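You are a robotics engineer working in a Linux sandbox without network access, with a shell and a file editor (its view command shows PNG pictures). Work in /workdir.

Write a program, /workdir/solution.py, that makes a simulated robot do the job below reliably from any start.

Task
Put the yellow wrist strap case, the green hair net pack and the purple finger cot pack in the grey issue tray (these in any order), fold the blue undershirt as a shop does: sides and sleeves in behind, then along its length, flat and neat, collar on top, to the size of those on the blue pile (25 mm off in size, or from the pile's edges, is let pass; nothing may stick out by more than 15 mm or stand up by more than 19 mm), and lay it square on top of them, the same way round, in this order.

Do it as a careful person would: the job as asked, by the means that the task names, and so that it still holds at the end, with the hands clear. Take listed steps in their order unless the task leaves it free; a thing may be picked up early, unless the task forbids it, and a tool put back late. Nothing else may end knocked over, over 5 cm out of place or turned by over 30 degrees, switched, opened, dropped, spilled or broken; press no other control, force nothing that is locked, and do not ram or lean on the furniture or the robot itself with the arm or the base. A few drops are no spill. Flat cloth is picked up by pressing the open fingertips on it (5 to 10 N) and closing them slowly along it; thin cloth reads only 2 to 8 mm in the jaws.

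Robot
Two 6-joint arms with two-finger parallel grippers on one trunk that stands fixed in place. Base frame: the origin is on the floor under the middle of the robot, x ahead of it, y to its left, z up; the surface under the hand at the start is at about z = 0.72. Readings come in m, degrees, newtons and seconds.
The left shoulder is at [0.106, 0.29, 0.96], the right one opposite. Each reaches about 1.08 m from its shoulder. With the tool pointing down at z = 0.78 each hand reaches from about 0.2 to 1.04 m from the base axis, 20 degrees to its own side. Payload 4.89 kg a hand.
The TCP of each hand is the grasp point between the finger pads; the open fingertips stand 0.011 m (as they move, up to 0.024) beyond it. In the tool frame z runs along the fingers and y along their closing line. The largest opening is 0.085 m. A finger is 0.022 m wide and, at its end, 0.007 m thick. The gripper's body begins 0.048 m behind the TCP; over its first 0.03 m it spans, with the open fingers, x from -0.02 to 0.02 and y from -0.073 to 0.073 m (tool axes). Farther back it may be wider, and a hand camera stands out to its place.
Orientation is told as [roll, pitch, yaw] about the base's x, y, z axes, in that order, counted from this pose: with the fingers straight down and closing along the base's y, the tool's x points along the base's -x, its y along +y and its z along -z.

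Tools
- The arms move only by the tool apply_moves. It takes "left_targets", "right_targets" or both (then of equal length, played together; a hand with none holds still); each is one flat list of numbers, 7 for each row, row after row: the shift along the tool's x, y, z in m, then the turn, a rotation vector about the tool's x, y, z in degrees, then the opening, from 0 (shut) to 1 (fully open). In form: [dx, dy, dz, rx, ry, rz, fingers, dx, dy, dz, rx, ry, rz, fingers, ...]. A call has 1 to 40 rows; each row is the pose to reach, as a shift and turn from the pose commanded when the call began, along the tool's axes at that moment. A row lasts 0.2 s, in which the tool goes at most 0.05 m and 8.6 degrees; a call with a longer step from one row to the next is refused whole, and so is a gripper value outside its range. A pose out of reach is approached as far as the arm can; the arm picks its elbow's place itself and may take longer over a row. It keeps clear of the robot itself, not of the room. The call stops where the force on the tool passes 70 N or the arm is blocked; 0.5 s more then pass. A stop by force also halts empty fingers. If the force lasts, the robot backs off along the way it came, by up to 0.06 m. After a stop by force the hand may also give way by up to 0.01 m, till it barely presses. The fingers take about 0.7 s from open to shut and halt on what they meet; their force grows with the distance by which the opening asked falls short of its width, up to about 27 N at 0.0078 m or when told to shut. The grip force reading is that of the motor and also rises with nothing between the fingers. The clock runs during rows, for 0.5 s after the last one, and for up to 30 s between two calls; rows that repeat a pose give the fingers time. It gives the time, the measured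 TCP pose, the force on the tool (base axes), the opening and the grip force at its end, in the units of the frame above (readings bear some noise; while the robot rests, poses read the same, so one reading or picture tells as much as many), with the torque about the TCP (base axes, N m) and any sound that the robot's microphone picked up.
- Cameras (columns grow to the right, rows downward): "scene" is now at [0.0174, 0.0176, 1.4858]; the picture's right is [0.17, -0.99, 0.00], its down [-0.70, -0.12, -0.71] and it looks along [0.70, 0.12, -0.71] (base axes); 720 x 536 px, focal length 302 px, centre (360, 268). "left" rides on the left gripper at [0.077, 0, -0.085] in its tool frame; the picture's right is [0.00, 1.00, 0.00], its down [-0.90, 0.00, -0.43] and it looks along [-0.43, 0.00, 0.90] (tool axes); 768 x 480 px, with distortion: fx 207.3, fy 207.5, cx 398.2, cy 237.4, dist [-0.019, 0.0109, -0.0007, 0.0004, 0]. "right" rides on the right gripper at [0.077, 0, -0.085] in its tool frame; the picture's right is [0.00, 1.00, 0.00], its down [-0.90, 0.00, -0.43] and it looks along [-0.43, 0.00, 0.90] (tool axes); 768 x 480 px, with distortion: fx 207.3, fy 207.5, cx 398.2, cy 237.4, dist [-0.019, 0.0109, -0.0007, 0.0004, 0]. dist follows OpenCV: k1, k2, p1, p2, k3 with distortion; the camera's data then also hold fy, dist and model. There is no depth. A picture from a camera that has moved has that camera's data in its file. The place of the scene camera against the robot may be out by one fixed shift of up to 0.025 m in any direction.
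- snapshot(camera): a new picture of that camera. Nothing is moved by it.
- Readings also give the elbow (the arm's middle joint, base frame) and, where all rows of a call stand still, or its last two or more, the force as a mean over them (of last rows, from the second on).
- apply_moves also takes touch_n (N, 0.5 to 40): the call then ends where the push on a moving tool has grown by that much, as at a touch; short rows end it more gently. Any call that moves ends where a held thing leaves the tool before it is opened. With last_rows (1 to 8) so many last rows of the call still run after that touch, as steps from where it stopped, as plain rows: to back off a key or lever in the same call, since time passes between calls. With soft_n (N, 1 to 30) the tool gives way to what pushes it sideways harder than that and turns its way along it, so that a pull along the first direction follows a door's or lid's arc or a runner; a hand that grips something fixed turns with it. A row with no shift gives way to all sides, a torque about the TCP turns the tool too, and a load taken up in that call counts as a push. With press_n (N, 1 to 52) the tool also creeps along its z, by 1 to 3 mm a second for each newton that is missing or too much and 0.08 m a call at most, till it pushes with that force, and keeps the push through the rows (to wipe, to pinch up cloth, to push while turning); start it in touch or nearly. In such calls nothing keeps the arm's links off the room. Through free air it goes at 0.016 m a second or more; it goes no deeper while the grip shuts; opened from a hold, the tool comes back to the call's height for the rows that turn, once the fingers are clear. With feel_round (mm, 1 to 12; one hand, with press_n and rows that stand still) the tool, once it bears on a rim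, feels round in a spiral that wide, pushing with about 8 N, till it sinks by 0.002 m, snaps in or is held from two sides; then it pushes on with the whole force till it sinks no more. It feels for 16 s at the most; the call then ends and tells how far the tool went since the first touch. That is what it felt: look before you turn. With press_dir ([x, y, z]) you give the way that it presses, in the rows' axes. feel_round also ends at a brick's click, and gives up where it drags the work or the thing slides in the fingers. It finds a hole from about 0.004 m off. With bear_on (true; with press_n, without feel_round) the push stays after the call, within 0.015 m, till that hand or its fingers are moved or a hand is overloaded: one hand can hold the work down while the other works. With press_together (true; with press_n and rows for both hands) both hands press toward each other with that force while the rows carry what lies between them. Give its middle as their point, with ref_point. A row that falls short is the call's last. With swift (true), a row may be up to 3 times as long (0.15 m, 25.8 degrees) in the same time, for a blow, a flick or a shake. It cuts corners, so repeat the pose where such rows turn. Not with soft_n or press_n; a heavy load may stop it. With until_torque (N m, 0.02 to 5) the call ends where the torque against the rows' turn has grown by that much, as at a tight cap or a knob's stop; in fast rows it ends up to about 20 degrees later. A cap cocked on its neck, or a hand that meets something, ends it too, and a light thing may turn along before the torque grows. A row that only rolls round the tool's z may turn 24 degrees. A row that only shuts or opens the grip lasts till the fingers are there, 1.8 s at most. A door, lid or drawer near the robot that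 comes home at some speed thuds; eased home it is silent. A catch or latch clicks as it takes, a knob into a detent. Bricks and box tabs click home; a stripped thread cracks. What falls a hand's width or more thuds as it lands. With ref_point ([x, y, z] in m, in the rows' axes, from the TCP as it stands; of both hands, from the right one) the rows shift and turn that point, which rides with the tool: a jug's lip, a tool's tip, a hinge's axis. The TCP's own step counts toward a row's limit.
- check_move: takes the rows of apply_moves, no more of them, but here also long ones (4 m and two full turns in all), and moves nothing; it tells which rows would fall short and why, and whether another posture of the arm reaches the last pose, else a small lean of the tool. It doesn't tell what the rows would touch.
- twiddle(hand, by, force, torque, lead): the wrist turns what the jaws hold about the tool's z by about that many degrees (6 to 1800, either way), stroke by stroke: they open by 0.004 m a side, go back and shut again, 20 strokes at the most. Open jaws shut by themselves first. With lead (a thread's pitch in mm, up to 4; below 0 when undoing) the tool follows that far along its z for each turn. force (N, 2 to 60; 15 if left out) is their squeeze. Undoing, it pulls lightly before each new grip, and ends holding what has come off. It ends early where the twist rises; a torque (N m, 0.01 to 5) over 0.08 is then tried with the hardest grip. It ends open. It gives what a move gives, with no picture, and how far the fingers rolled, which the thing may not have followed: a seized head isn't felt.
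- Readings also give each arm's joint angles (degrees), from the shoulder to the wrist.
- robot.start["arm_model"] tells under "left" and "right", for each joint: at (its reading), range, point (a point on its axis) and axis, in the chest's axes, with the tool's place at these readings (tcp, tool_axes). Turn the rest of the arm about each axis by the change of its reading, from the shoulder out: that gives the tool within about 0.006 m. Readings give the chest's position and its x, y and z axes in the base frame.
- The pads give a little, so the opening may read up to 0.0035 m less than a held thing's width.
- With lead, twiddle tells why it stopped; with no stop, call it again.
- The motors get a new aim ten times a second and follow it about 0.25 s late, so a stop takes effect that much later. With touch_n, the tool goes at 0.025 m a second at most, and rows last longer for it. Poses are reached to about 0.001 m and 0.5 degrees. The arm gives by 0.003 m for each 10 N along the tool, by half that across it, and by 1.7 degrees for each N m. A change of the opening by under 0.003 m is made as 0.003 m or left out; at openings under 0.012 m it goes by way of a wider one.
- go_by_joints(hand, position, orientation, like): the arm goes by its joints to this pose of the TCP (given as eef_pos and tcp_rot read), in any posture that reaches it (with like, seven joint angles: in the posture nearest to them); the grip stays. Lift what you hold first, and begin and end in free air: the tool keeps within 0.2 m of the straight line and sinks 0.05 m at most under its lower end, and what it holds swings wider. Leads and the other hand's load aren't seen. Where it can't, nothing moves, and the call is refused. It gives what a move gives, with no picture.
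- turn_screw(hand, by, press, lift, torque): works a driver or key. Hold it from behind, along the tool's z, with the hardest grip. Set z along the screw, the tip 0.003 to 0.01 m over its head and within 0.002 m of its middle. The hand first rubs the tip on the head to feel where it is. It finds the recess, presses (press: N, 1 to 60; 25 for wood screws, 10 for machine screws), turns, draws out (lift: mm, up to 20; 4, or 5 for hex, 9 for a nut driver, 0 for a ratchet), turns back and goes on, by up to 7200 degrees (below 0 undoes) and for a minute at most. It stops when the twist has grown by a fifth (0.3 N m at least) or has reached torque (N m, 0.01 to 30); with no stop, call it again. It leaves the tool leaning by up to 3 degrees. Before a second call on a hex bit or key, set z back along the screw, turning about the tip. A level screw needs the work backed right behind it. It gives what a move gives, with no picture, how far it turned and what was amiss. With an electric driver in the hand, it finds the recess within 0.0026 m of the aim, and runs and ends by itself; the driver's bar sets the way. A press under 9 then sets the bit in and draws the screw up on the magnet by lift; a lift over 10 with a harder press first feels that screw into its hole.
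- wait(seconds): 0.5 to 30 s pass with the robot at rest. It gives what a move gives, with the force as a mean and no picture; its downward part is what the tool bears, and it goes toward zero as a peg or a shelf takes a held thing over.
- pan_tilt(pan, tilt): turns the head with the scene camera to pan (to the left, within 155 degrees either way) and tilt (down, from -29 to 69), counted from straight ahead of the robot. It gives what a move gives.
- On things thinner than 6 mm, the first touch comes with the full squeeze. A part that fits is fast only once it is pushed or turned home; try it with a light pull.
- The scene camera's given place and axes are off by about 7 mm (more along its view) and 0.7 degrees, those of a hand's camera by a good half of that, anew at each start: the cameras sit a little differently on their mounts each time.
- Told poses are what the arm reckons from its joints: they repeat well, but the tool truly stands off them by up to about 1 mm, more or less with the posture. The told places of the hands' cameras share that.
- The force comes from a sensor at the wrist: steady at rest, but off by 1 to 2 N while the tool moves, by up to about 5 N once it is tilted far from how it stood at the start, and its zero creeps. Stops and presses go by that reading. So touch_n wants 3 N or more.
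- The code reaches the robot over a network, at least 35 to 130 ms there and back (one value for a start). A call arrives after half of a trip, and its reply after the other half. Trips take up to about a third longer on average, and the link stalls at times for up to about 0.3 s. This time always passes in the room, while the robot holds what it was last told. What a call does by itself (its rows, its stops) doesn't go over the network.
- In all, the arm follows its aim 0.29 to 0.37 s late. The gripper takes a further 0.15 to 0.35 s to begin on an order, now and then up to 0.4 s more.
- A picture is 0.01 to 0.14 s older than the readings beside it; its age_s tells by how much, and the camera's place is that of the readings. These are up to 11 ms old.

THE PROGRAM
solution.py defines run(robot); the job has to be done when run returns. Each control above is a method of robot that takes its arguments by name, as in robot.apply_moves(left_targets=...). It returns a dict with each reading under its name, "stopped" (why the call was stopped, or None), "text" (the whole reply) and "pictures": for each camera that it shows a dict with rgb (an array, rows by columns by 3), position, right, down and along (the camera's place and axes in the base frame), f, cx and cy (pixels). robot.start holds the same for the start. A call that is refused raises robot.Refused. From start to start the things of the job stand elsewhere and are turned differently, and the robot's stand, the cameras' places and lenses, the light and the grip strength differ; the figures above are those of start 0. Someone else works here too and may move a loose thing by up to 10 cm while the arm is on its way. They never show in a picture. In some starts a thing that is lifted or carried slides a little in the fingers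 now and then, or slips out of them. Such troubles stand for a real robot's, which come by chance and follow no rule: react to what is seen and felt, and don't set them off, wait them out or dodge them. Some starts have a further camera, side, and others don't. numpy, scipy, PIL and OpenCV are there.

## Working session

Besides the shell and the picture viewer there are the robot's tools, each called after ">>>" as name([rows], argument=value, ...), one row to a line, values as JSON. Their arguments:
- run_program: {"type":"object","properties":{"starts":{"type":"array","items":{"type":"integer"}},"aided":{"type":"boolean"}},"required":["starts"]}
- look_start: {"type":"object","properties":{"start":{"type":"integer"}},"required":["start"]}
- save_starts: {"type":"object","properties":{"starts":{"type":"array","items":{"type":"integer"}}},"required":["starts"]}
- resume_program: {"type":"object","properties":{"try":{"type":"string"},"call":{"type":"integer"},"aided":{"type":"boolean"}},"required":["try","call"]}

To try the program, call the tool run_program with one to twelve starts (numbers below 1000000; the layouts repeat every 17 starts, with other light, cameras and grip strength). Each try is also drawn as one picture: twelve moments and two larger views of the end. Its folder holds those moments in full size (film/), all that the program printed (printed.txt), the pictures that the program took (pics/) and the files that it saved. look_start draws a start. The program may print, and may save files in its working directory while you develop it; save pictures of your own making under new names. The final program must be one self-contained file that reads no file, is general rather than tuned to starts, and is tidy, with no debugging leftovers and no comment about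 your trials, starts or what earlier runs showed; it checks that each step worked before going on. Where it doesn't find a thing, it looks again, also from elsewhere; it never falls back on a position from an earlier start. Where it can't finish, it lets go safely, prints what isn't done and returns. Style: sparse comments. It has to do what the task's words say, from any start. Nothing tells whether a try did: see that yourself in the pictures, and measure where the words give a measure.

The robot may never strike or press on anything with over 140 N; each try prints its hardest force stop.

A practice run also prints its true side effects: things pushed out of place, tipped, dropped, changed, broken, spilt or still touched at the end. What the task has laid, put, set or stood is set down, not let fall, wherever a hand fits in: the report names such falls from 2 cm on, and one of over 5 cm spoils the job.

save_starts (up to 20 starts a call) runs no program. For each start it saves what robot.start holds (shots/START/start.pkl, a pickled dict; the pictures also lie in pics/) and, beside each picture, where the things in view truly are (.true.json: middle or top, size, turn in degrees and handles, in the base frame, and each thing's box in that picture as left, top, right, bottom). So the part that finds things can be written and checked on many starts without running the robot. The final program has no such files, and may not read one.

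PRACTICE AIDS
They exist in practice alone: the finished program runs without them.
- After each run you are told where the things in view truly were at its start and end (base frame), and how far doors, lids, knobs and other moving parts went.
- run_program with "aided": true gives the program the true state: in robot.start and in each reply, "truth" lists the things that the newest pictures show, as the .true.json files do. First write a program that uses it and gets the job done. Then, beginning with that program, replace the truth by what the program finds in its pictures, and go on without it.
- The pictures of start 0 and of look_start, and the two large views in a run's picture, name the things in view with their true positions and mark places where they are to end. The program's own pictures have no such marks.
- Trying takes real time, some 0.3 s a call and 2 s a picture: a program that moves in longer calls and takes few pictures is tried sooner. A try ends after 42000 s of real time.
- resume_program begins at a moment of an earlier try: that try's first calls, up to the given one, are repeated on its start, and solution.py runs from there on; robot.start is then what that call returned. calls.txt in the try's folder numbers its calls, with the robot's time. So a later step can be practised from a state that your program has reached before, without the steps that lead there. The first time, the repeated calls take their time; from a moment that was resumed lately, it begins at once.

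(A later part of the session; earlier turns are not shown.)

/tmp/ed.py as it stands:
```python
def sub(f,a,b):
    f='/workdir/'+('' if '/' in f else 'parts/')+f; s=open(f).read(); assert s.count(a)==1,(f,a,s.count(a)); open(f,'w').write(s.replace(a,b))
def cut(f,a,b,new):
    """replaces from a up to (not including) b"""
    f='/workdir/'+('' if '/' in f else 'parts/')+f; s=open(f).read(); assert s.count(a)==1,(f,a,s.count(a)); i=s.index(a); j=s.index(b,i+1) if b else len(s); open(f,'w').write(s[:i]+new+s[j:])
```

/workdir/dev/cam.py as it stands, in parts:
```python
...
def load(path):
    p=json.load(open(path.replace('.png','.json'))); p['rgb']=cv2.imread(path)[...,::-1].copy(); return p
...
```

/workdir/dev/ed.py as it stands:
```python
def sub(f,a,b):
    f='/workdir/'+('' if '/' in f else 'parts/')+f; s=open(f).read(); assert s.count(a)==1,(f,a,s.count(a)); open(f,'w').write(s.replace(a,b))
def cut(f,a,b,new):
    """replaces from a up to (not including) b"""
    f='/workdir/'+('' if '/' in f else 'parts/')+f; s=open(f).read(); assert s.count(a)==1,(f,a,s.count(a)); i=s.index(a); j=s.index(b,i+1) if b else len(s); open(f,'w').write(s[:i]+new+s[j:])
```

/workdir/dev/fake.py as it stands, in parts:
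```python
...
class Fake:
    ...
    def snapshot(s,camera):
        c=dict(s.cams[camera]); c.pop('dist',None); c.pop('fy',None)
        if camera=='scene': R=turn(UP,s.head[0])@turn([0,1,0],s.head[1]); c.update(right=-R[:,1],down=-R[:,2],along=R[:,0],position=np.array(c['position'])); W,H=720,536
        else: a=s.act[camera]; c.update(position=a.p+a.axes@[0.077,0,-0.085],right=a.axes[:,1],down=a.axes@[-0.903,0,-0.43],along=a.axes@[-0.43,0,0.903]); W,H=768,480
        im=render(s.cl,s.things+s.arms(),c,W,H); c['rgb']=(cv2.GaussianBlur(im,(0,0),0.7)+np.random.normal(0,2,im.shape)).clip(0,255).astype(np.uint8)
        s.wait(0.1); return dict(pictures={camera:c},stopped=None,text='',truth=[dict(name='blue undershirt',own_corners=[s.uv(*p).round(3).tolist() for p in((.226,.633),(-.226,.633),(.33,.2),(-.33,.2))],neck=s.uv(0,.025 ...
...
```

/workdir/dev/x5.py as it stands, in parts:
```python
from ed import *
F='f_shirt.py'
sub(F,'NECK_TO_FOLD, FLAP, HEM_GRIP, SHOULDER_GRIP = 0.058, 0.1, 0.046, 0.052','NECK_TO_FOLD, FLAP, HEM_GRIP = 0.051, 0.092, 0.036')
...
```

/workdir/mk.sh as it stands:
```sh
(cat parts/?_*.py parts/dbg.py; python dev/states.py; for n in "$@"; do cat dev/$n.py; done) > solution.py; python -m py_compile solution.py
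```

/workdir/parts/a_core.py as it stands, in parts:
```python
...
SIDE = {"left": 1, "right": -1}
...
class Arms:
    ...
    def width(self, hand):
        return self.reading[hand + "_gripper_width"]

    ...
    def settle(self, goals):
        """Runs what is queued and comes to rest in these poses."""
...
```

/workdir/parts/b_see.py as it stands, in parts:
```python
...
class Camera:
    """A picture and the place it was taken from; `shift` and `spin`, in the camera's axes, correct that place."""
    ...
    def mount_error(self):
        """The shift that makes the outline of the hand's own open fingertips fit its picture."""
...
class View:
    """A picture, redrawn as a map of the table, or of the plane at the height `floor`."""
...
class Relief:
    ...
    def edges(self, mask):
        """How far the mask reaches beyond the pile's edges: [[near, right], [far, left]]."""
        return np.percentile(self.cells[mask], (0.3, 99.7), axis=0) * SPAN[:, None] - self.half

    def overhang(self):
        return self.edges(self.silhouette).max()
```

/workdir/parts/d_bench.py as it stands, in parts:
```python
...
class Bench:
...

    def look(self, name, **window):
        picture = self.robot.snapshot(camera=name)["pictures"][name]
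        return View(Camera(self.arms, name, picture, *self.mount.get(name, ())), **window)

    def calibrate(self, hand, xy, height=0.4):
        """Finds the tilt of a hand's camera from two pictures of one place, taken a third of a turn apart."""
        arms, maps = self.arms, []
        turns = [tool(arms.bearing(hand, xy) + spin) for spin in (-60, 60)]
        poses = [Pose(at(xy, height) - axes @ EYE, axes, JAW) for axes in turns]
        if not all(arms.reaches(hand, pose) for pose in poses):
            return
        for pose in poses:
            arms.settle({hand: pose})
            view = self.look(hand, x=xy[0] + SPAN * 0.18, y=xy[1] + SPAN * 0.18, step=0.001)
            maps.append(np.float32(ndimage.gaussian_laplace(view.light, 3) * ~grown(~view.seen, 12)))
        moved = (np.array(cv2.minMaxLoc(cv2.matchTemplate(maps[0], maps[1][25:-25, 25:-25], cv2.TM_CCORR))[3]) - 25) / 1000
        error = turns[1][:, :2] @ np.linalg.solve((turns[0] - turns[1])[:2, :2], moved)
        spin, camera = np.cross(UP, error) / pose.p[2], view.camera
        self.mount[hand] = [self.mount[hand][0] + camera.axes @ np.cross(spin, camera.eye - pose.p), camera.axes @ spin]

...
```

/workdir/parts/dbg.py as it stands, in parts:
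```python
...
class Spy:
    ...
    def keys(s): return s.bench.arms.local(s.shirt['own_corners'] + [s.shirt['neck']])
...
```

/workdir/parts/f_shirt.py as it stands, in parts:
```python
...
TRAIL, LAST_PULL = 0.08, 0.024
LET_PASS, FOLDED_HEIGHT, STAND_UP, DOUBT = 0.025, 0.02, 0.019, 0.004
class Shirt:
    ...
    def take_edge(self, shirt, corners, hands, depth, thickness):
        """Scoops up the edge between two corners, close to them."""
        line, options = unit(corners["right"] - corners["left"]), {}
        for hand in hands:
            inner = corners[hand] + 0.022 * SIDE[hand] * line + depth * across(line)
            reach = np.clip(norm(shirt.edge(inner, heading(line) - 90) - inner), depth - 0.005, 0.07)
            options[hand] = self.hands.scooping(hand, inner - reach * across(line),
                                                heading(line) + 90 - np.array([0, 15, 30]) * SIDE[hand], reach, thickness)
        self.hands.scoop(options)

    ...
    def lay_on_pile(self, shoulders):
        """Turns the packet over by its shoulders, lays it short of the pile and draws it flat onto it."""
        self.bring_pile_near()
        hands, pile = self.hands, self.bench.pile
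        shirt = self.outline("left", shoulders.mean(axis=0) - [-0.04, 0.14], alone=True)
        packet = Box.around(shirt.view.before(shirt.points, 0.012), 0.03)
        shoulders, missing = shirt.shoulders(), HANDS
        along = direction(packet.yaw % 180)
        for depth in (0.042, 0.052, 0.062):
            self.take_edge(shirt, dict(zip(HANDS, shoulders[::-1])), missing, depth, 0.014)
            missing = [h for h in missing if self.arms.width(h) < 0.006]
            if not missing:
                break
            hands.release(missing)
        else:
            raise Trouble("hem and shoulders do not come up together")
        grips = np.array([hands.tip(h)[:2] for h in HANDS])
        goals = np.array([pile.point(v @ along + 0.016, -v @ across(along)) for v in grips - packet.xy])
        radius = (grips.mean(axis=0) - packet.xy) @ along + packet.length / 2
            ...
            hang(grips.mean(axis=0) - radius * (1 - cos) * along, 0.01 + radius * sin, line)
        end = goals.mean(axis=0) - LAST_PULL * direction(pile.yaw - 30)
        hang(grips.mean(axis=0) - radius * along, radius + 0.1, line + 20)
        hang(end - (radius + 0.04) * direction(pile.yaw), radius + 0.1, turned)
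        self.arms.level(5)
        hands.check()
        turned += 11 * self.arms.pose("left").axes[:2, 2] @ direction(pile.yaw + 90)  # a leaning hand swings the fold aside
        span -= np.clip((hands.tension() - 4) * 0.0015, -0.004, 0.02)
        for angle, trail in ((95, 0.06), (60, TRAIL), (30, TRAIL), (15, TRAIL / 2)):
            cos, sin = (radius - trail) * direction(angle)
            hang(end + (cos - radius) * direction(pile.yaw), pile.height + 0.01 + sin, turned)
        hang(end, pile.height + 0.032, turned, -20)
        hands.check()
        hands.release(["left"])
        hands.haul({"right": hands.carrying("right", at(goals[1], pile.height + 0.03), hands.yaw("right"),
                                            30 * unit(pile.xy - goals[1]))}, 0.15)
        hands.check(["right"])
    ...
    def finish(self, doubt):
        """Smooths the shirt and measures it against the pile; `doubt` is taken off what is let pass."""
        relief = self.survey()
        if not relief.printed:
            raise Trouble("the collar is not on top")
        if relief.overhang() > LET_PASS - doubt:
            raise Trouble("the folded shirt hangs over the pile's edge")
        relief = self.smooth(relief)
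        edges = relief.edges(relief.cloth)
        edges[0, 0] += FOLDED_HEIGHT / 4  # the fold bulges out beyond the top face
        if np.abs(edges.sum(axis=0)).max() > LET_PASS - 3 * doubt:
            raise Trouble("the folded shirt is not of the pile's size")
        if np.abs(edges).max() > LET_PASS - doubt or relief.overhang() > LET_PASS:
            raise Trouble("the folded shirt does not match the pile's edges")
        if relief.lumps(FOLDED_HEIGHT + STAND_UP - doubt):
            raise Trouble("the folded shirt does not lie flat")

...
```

View /workdir/v/a.png

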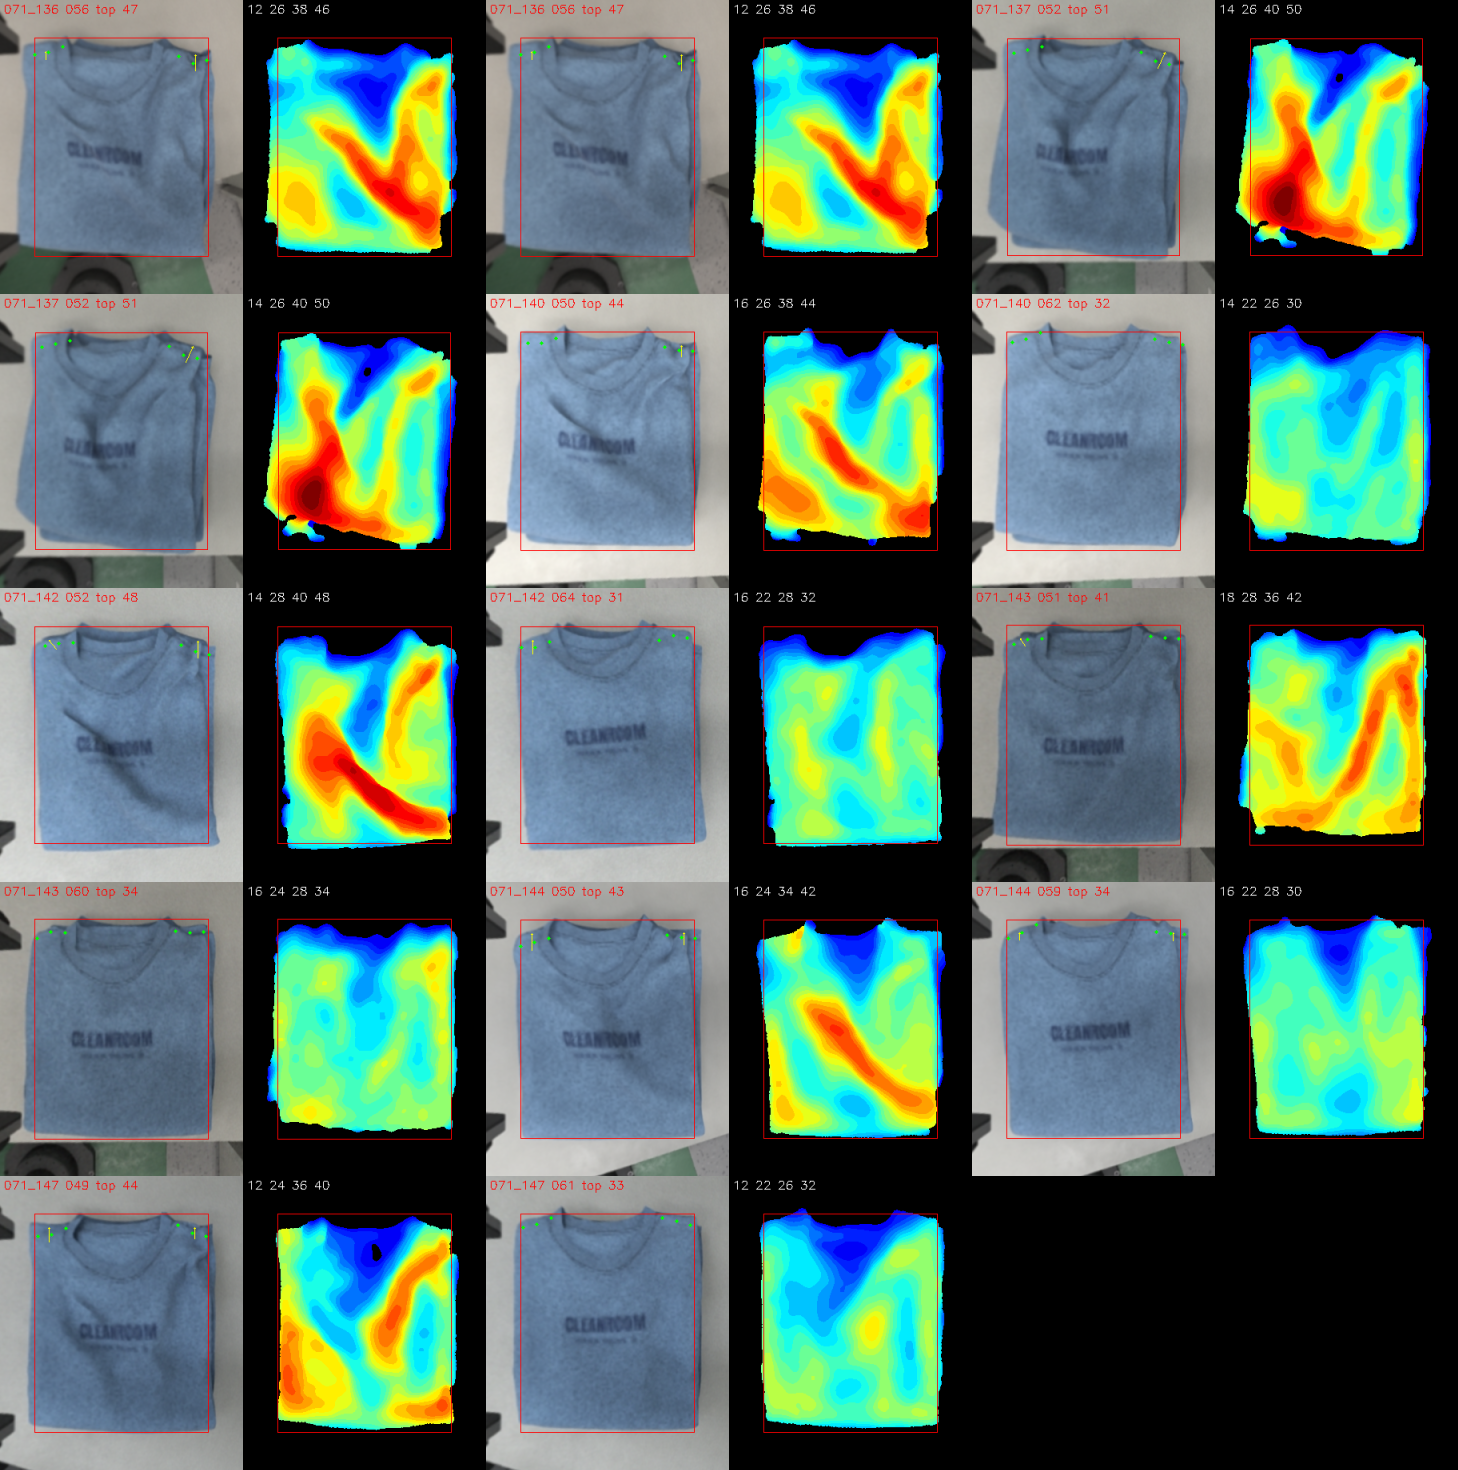

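```bash
cd /workdir/dev && cat tru.py | cut -c1-420; python tru.py 071; python tru.py 070; python - <<'EOF'
import pickle
d=pickle.load(open('../runs/071_start147/v011.pkl','rb'))
for t in d['truth']:
    if 'fold' in t['name']: print(t)
import json
print(json.load(open('../shots/0/pics/000_scene.true.json')).keys())
print([t for t in json.load(open('../shots/0/pics/000_scene.true.json'))['things'] if 'shirt' in t['name']])
EOF
```

```text
"""tru.py batch [survey index]: the true shirt against the pile"""
from lib import *
import re
for n,d in enumerate(sorted(glob.glob(f'../runs/{sys.argv[1]}_start*'))):
    r=d[8:].replace('start',''); K=re.findall(r'SURVEY (\d+)',open(d+'/log.txt').read())
    if not K: continue
    c=getcam((r,int(K[int((sys.argv+[-1])[2])])-1)); t=c.T['blue undershirt']; P=[q for k,q in c.T.items() if k.startswith('folded')]; p=c.b.pile
    loc=lambda v:(((c.b.arms.local(v)[...,:2]-p.xy)@np.array([direction(p.yaw),direction(p.yaw+90)]).T)*1000).round().astype(int).tolist()
    print(r,'corners',sorted(loc(t['corners']),key=heading),'top %d'%((t['top_z']-.779)*1000+.5),t['lies_open'],[(loc(q['centre']),q['size'],round(wrap(q['yaw']+90-p.yaw)),q['foot_top_z']) for q in P[-1:]],'seen %.3f %.3f h %.4f'%(p.length,p.width,p.height))
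071_136 corners [[-162, -127], [150, -132], [152, 149], [-149, 154]] top 47 0.28 [([15, 12], [0.286, 0.372, 0.02], -1, [0.716, 0.742])] seen 0.342 0.271 h 0.0583
071_137 corners [[-170, -115], [133, -138], [157, 136], [-112, 151]] top 51 0.26 [([19, 3], [0.286, 0.372, 0.02], -2, [0.716, 0.742])] seen 0.339 0.270 h 0.0586
071_140 corners [[-162, -125], [156, -143], [162, 134], [-135, 147]] top 32 0.28 [([18, 0], [0.286, 0.372, 0.02], -2, [0.716, 0.742])] seen 0.340 0.270 h 0.0583
071_142 corners [[-163, -152], [142, -151], [149, 140], [-176, 117]] top 31 0.28 [([18, 5], [0.286, 0.372, 0.02], -2, [0.716, 0.742])] seen 0.339 0.270 h 0.0582
071_143 corners [[-162, -135], [164, -135], [148, 134], [-155, 146]] top 34 0.28 [([19, 5], [0.286, 0.372, 0.02], -2, [0.716, 0.742])] seen 0.343 0.272 h 0.0567
071_144 corners [[-155, -150], [159, -151], [150, 139], [-163, 123]] top 34 0.28 [([13, 11], [0.286, 0.372, 0.02], -1, [0.716, 0.742])] seen 0.342 0.272 h 0.0582
071_147 corners [[-155, -138], [154, -148], [152, 142], [-151, 134]] top 33 0.28 [([16, 3], [0.286, 0.372, 0.02], -2, [0.716, 0.742])] seen 0.340 0.271 h 0.0578
070_119 corners [[-160, -134], [143, -135], [143, 140], [-160, 144]] top 32 0.28 [([19, 9], [0.286, 0.372, 0.02], -5, [0.716, 0.742])] seen 0.349 0.271 h 0.0584
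070_121 corners [[-171, -124], [129, -140], [136, 150], [-171, 155]] top 33 0.28 [([17, 4], [0.286, 0.372, 0.02], -2, [0.716, 0.742])] seen 0.342 0.272 h 0.0579
070_122 corners [[-161, -135], [142, -148], [168, 136], [-139, 145]] top 32 0.28 [([18, 7], [0.286, 0.372, 0.02], -2, [0.716, 0.742])] seen 0.339 0.271 h 0.0575
070_123 corners [[-153, -141], [136, -141], [149, 138], [-173, 128]] top 34 0.28 [([21, 3], [0.286, 0.372, 0.02], -2, [0.716, 0.742])] seen 0.339 0.271 h 0.0581
070_124 corners [[-171, -135], [142, -135], [135, 148], [-176, 137]] top 30 0.29 [([20, 0], [0.286, 0.372, 0.02], -2, [0.716, 0.742])] seen 0.340 0.271 h 0.0578
070_126 corners [[-158, -120], [152, -138], [162, 138], [-154, 138]] top 32 0.28 [([17, 6], [0.286, 0.372, 0.02], -1, [0.716, 0.742])] seen 0.339 0.271 h 0.0575
070_128 corners [[-180, -119], [118, -150], [152, 140], [-143, 148]] top 37 0.28 [([22, -5], [0.286, 0.372, 0.02], -2, [0.716, 0.742])] seen 0.341 0.271 h 0.0581
070_129 corners [[-151, -127], [152, -148], [152, 139], [-151, 145]] top 34 0.27 [([17, 9], [0.286, 0.372, 0.02], -2, [0.716, 0.742])] seen 0.342 0.272 h 0.0564
070_130 corners [[-163, -138], [154, -132], [161, 134], [-163, 129]] top 32 0.28 [([10, 3], [0.286, 0.372, 0.02], -2, [0.716, 0.742])] seen 0.342 0.272 h 0.0575
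070_131 corners [[-151, -143], [173, -122], [154, 134], [-163, 111]] top 32 0.28 [([10, -1], [0.286, 0.372, 0.02], -1, [0.716, 0.742])] seen 0.343 0.273 h 0.0576
070_134 corners [[-153, -126], [143, -138], [139, 140], [-157, 141]] top 40 0.26 [([16, 4], [0.286, 0.372, 0.02], -2, [0.716, 0.742])] seen 0.341 0.271 h 0.0586
070_135 corners [[-179, -117], [134, -139], [152, 128], [-170, 143]] top 34 0.28 [([17, -7], [0.286, 0.372, 0.02], -1, [0.716, 0.742])] seen 0.340 0.270 h 0.0582
{'name': 'folded blue undershirt', 'centre': [0.793, -0.428, 0.769], 'size': [0.286, 0.372, 0.02], 'yaw': -72.0, 'tilt': 0, 'foot_top_z': [0.759, 0.779]}
{'name': 'folded blue undershirt', 'centre': [0.806, -0.431, 0.749], 'size': [0.286, 0.372, 0.02], 'yaw': -71.0, 'tilt': 0, 'foot_top_z': [0.736, 0.761]}
{'name': 'folded blue undershirt', 'centre': [0.799, -0.424, 0.729], 'size': [0.286, 0.372, 0.02], 'yaw': -74.0, 'tilt': 0, 'foot_top_z': [0.716, 0.742]}
dict_keys(['time_s', 'things'])
[{'name': 'blue undershirt', 'centre': [0.743, -0.088, 0.759], 'corners': [[0.767, -0.213, 0.766], [0.885, -0.113, 0.723], [0.666, 0.057, 0.733], [0.603, -0.113, 0.725]], 'top_z': 0.832, 'own_corners': [[0.633, -0.015, 0.722], [0.703, -0.058, 0.722], [0.714, -0.151, 0.721], [0.696, 0.049, 0.721]], 'lies_open': 0.14, 'neck': [0.858, -0.127, 0.722], 'box': [379, 247, 466, 318]}]
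```

```bash
cd /workdir/dev && python fin.py 071_140,071_143 | cut -c1-12,38-; grep -n "TROUBLE\|SURVEY" ../runs/071_start140/log.txt; cat m1.py m3.py
```

```text
071_140 51 o[[-18, 9], [-4, 1]] [[-4, 12], [2, 15]] true [[-14, 4], [-7, 14]] 1.2s
071_140 54 o[[-19, 10], [-3, 1]] [[-5, 12], [4, 15]] true [[-14, 9], [-7, 13]] 1.0s
071_140 57 o[[-20, 9], [0, 1]] [[-5, 14], [6, 15]] true [[-15, 9], [-7, 13]] 1.0s
071_140 60 o[[-14, 10], [1, 2]] [[-5, 14], [7, 14]] true [[-8, 8], [-8, 12]] 1.0s
071_140 63 o[[-15, 10], [0, 2]] [[-5, 14], [6, 14]] true [[-8, 8], [-8, 12]] 1.0s
071_143 52 o[[-18, 3], [-12, 11]] [[-4, 10], [-2, 16]] true [[-9, 0], [-9, 16]] 1.0s
071_143 55 o[[-18, 3], [-10, 10]] [[-4, 10], [-2, 18]] true [[-9, 0], [-9, 17]] 1.0s
071_143 58 o[[-17, 6], [-10, 10]] [[-3, 11], [-2, 15]] true [[-8, -1], [-8, 13]] 1.0s
071_143 61 o[[-15, 6], [-12, 10]] [[-3, 11], [-2, 15]] true [[-9, -1], [-8, 10]] 1.0s
178:SURVEY 51
185:SURVEY 54
192:SURVEY 57
200:SURVEY 60
207:SURVEY 63
208:TROUBLE Trouble the folded shirt is not of the pile's size _spyfal:1931 fold_and_lay:1788 g:1927 finish:1738
@logged
def run(robot):
    r=Spy(robot); j=Job(r); r.bench=j.bench; j.do()

def _peek(b,tag):
    b.arms.play(); t=[t for t in b.robot.r.snapshot(camera='right').get('truth') or [] if t['name']=='blue undershirt']; p=b.pile
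    if t: _log('PEEK',tag,sorted((((b.arms.local(t[0]['corners'])[:,:2]-p.xy)@np.array([direction(p.yaw),direction(p.yaw+90)]).T)*1000).round().astype(int).tolist(),key=heading),[round(q[2]-.779,3) for q in t[0]['corners']])
_rel=Hands.release
def _prel(s,*a):
    if __import__('sys')._getframe(1).f_code.co_name=='lay_on_pile' and s.tip('left')[2]>0.06: _peek(s.arms.robot.bench,'laid')
    return _rel(s,*a)
Hands.release=_prel
_wo=Hands.wipe_off
def _pwo(s,hands,way):
    if len(hands)==1: _peek(s.arms.robot.bench,'pulled')
    return _wo(s,hands,way)
Hands.wipe_off=_pwo
ROUNDS=1
```

```bash
cd /workdir/dev && for r in 136 137 140 142 143 144 147; do echo $r; grep -B2 "PEEK laid" ../runs/071_start$r/log.txt | sed 's/\[[0-9]*s t=[0-9.]*\]//' | cut -c1-140; grep "PEEK pulled" ../runs/071_start$r/log.txt; done; cat sk.py | cut -c1-330
```

```text
136
#115  33 |l [-0.057,-0.212,0.411] F[-0.2,-5.1,-0.5] w0.0072 |r [-0.128,-0.443,0.407] F[1.3,5.6,-0.4] w0.0048 
#116  13 |l [0.245,-0.309,0.109] F[-4.8,-2.4,2.5] w0.0076 |r [0.189,-0.545,0.109] F[0.3,3.6,0.6] w0.0048 
PEEK laid [[-179, -112], [124, -104], [119, 132], [-142, 169]] [0.019, 0.047, 0.01, 0.028]
PEEK pulled [[-162, -127], [146, -118], [152, 149], [-149, 154]] [0.014, 0.017, 0.006, 0.02]
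137
#112  32 |l [0.0,-0.288,0.416] F[1.8,-2.2,-0.7] w0.0068 |r [-0.013,-0.526,0.41] F[-0.8,2.8,-0.7] w0.0071 
#113  13 |l [0.326,-0.285,0.108] F[1.5,-0.2,-0.6] w0.0065 |r [0.323,-0.528,0.109] F[-1.0,0.4,0.1] w0.0071 
PEEK laid [[-191, -98], [114, -106], [134, 127], [-106, 158]] [0.017, 0.046, 0.004, 0.022]
PEEK pulled [[-170, -115], [138, -117], [157, 136], [-112, 150]] [0.014, 0.015, 0.015, 0.014]
140
#105  33 |l [0.043,-0.284,0.416] F[0.8,-3.8,-1.2] w0.0066 |r [0.037,-0.521,0.413] F[-1.2,2.3,-0.6] w0.0053 
#106  13 |l [0.372,-0.295,0.107] F[-2.2,-2.3,0.7] w0.0063 |r [0.375,-0.535,0.108] F[-1.1,1.7,-0.5] w0.0049 
PEEK laid [[-181, -111], [128, -105], [126, 126], [-135, 162]] [0.024, 0.044, 0.014, 0.012]
PEEK pulled [[-156, -126], [151, -119], [163, 133], [-136, 149]] [0.026, 0.012, 0.019, 0.01]
142
#110  32 |l [0.1,-0.245,0.407] F[0.3,-1.9,-0.5] w0.0066 |r [0.11,-0.473,0.403] F[-1.7,1.7,-1.4] w0.0049 
#111  13 |l [0.415,-0.232,0.108] F[0.5,-2.3,1.5] w0.0066 |r [0.435,-0.464,0.111] F[-1.6,1.5,0.6] w0.0049 
PEEK laid [[-179, -135], [113, -102], [115, 120], [-178, 138]] [0.021, 0.014, 0.042, 0.007]
PEEK pulled [[-160, -149], [140, -112], [137, 139], [-180, 119]] [0.024, 0.026, 0.005, 0.012]
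143
#108  33 |l [-0.01,-0.3,0.407] F[0.2,-3.4,-2.0] w0.0075 |r [-0.007,-0.536,0.405] F[-1.2,4.1,-0.2] w0.0048 
#109  14 |l [0.309,-0.301,0.106] F[-0.6,-1.5,1.7] w0.0072 |r [0.322,-0.538,0.108] F[-1.7,2.7,1.9] w0.0048 
PEEK laid [[-184, -122], [130, -95], [119, 119], [-150, 165]] [0.027, 0.034, 0.013, 0.007]
PEEK pulled [[-162, -135], [147, -119], [150, 125], [-150, 152]] [0.036, 0.01, 0.017, 0.007]
144
#108  31 |l [0.086,-0.182,0.408] F[0.6,-2.2,-1.0] w0.0081 |r [0.013,-0.403,0.403] F[1.1,3.3,-0.1] w0.0075 
#109  13 |l [0.383,-0.277,0.11] F[-0.8,1.0,4.1] w0.0075 |r [0.325,-0.506,0.11] F[0.2,1.5,0.4] w0.0075 
PEEK laid [[-184, -131], [127, -105], [117, 125], [-170, 143]] [0.024, 0.04, 0.017, 0.025]
PEEK pulled [[-161, -148], [148, -117], [138, 143], [-164, 126]] [0.024, 0.009, 0.022, 0.02]
147
#100  35 |l [0.06,-0.371,0.408] F[3.4,-2.3,1.4] w0.0083 |r [0.14,-0.6,0.411] F[-1.4,3.3,-1.2] w0.0065 
#101  14 |l [0.379,-0.268,0.107] F[2.1,-3.5,3.6] w0.0083 |r [0.448,-0.502,0.113] F[-0.8,2.1,0.5] w0.0065 
PEEK laid [[-189, -118], [119, -106], [122, 124], [-150, 155]] [0.027, 0.025, 0.037, 0.011]
PEEK pulled [[-158, -139], [147, -119], [148, 135], [-152, 135]] [0.025, 0.027, 0.03, 0.023]
"""sk.py batches: packet skew on the table against the near end's offset on the pile"""
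from lib import *
import re
def shape(c):
    t=c.T['blue undershirt']; C=c.b.arms.local(t['corners'])[:,:2]; N=c.keys[4,:2]; u=unit(N-C.mean(0)); C=C[np.argsort(C@u)]; return np.vstack([q[np.argsort(q@across(u))] for q in (C[:2],C[2:])]),N
A=[]
for d in sorted(sum((glob.glob(f'../runs/{b}_start*') for b in sys.argv[1].split(',')),[])):
  r=d[8:].replace('start','')
  for t in [s for s in open(d+'/log.txt').read().split('STAGE lay_on_pile')[1:] if 'SURVEY' in s.split('STAGE trail')[0]]:
    t=t.split('INJECT')[0].split('STAGE take_off')[0]; c0=getcam((r,int(re.findall(r'snap v(\d+) left',t)[0]))); c=getcam((r,int(re.findall(r'SURVEY (\d+)',t)[0])-1)); p=c.b.pile
    o=Outline(View(c0),c0.b.pile); pts=o.view.before(o.points,0.012); pk=Box.around(pts,0.03); sh=o.shoulders(); al=direction(pk.yaw%180); line=unit(sh[1]-sh[0])
    s=(pts-pk.xy)@al; e=pts[(s<-0.1)&(s>-0.16)]@line; seen=(e.max()+e.min())/2-sh.mean(0)@line
    C0,_=shape(c0); C,N=shape(c); F=np.array([direction(p.yaw),direction(p.yaw+90)]).T; C=(C-p.xy)@F*1000
    A.append([wrap(heading(line)+90-heading(al)),seen*1000,(C0[:2].mean(0)-sh.mean(0))@line*1000,(sh.mean(0)-pk.xy)@across(al)*1000,p.yaw,p.xy[0]*100,C[:2,1].mean(),C[2:,1].mean(),C[0,0]-C[1,0],C[2,0]-C[3,0],C[:2,0].mean(),C[2:,0].mean(),pk.length*1000,pk.width*1000]); print(r.ljust(8),('%7.1f'*len(A[-1]))%tuple(A[-1]))
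A=np.array(A); print(' '*8,*[n.rjust(6) for n in 'angle seen true shoff yaw x nearY farY nearS farS nearX farX len wid'.split()])
for n,v in [('mean',A.mean(0)),('sd',A.std(0))]+[('r%d'%i,np.corrcoef(A.T)[i]) for i in (6,7,8,9,10)]: print(n.ljust(8),('%7.2f'*len(v))%tuple(v))
```

```bash
cd /workdir && cp -r parts parts_bak_071 && cd dev && python - <<'EOF'
from ed import *
sub('d_bench.py','''        """Finds the tilt of a hand's camera from two pictures of one place, taken a third of a turn apart."""
        arms, maps = self.arms, []
''','''        """Finds the shift and tilt of a hand's camera from pictures of one place, taken a third of a turn apart."""
        arms, shifts, maps = self.arms, self.mount[hand][:1], []
''')
sub('d_bench.py','''            return
        for pose in poses:
            arms.settle({hand: pose})
            view''','''            return
        for pose in poses[::-1]:
            arms.settle({hand: pose})
            shifts.append(Camera(arms, hand, self.picture(hand)).mount_error())
        self.mount[hand] = [np.median(shifts, axis=0)]
        for pose in poses:
            arms.settle({hand: pose})
            view''')
sub('d_bench.py','''    def look(self, name, **window):
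        picture = self.robot.snapshot(camera=name)["pictures"][name]
        return View(Camera(self.arms, name, picture, *self.mount.get(name, ())), **window)
''','''    def picture(self, name):
        return self.robot.snapshot(camera=name)["pictures"][name]

    def look(self, name, **window):
        return View(Camera(self.arms, name, self.picture(name), *self.mount.get(name, ())), **window)
''')
sub('f_shirt.py','corners[hand] + 0.022 * SIDE[hand] * line','corners[hand] + max(0.022, depth / 2) * SIDE[hand] * line')
sub('f_shirt.py','''        for depth in (0.042, 0.052, 0.062):''','''        for depth, least in ((0.042, 0.006), (0.052, 0.0054), (0.062, 0.0044), (0.07, 0.0044)):''')
sub('f_shirt.py','if self.arms.width(h) < 0.006]','if self.arms.width(h) < least]')
sub('f_shirt.py','((95, 0.06), (60, TRAIL)','((95, 0.045), (60, TRAIL)')
sub('f_shirt.py','''        if relief.overhang() > LET_PASS - doubt:''','''        if relief.overhang() > LET_PASS:''')
sub('f_shirt.py','''        if np.abs(edges.sum(axis=0)).max() > LET_PASS - 3 * doubt:''','''        if np.abs(edges.sum(axis=0) - doubt / 2).max() > LET_PASS - 1.5 * doubt:''')
EOF
ROUTE=a timeout 550 python kin.py
```

```text
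(no output)
```

```bash
cd /workdir && sh mk.sh m0 m1 m3
```

```text
(no output)
```

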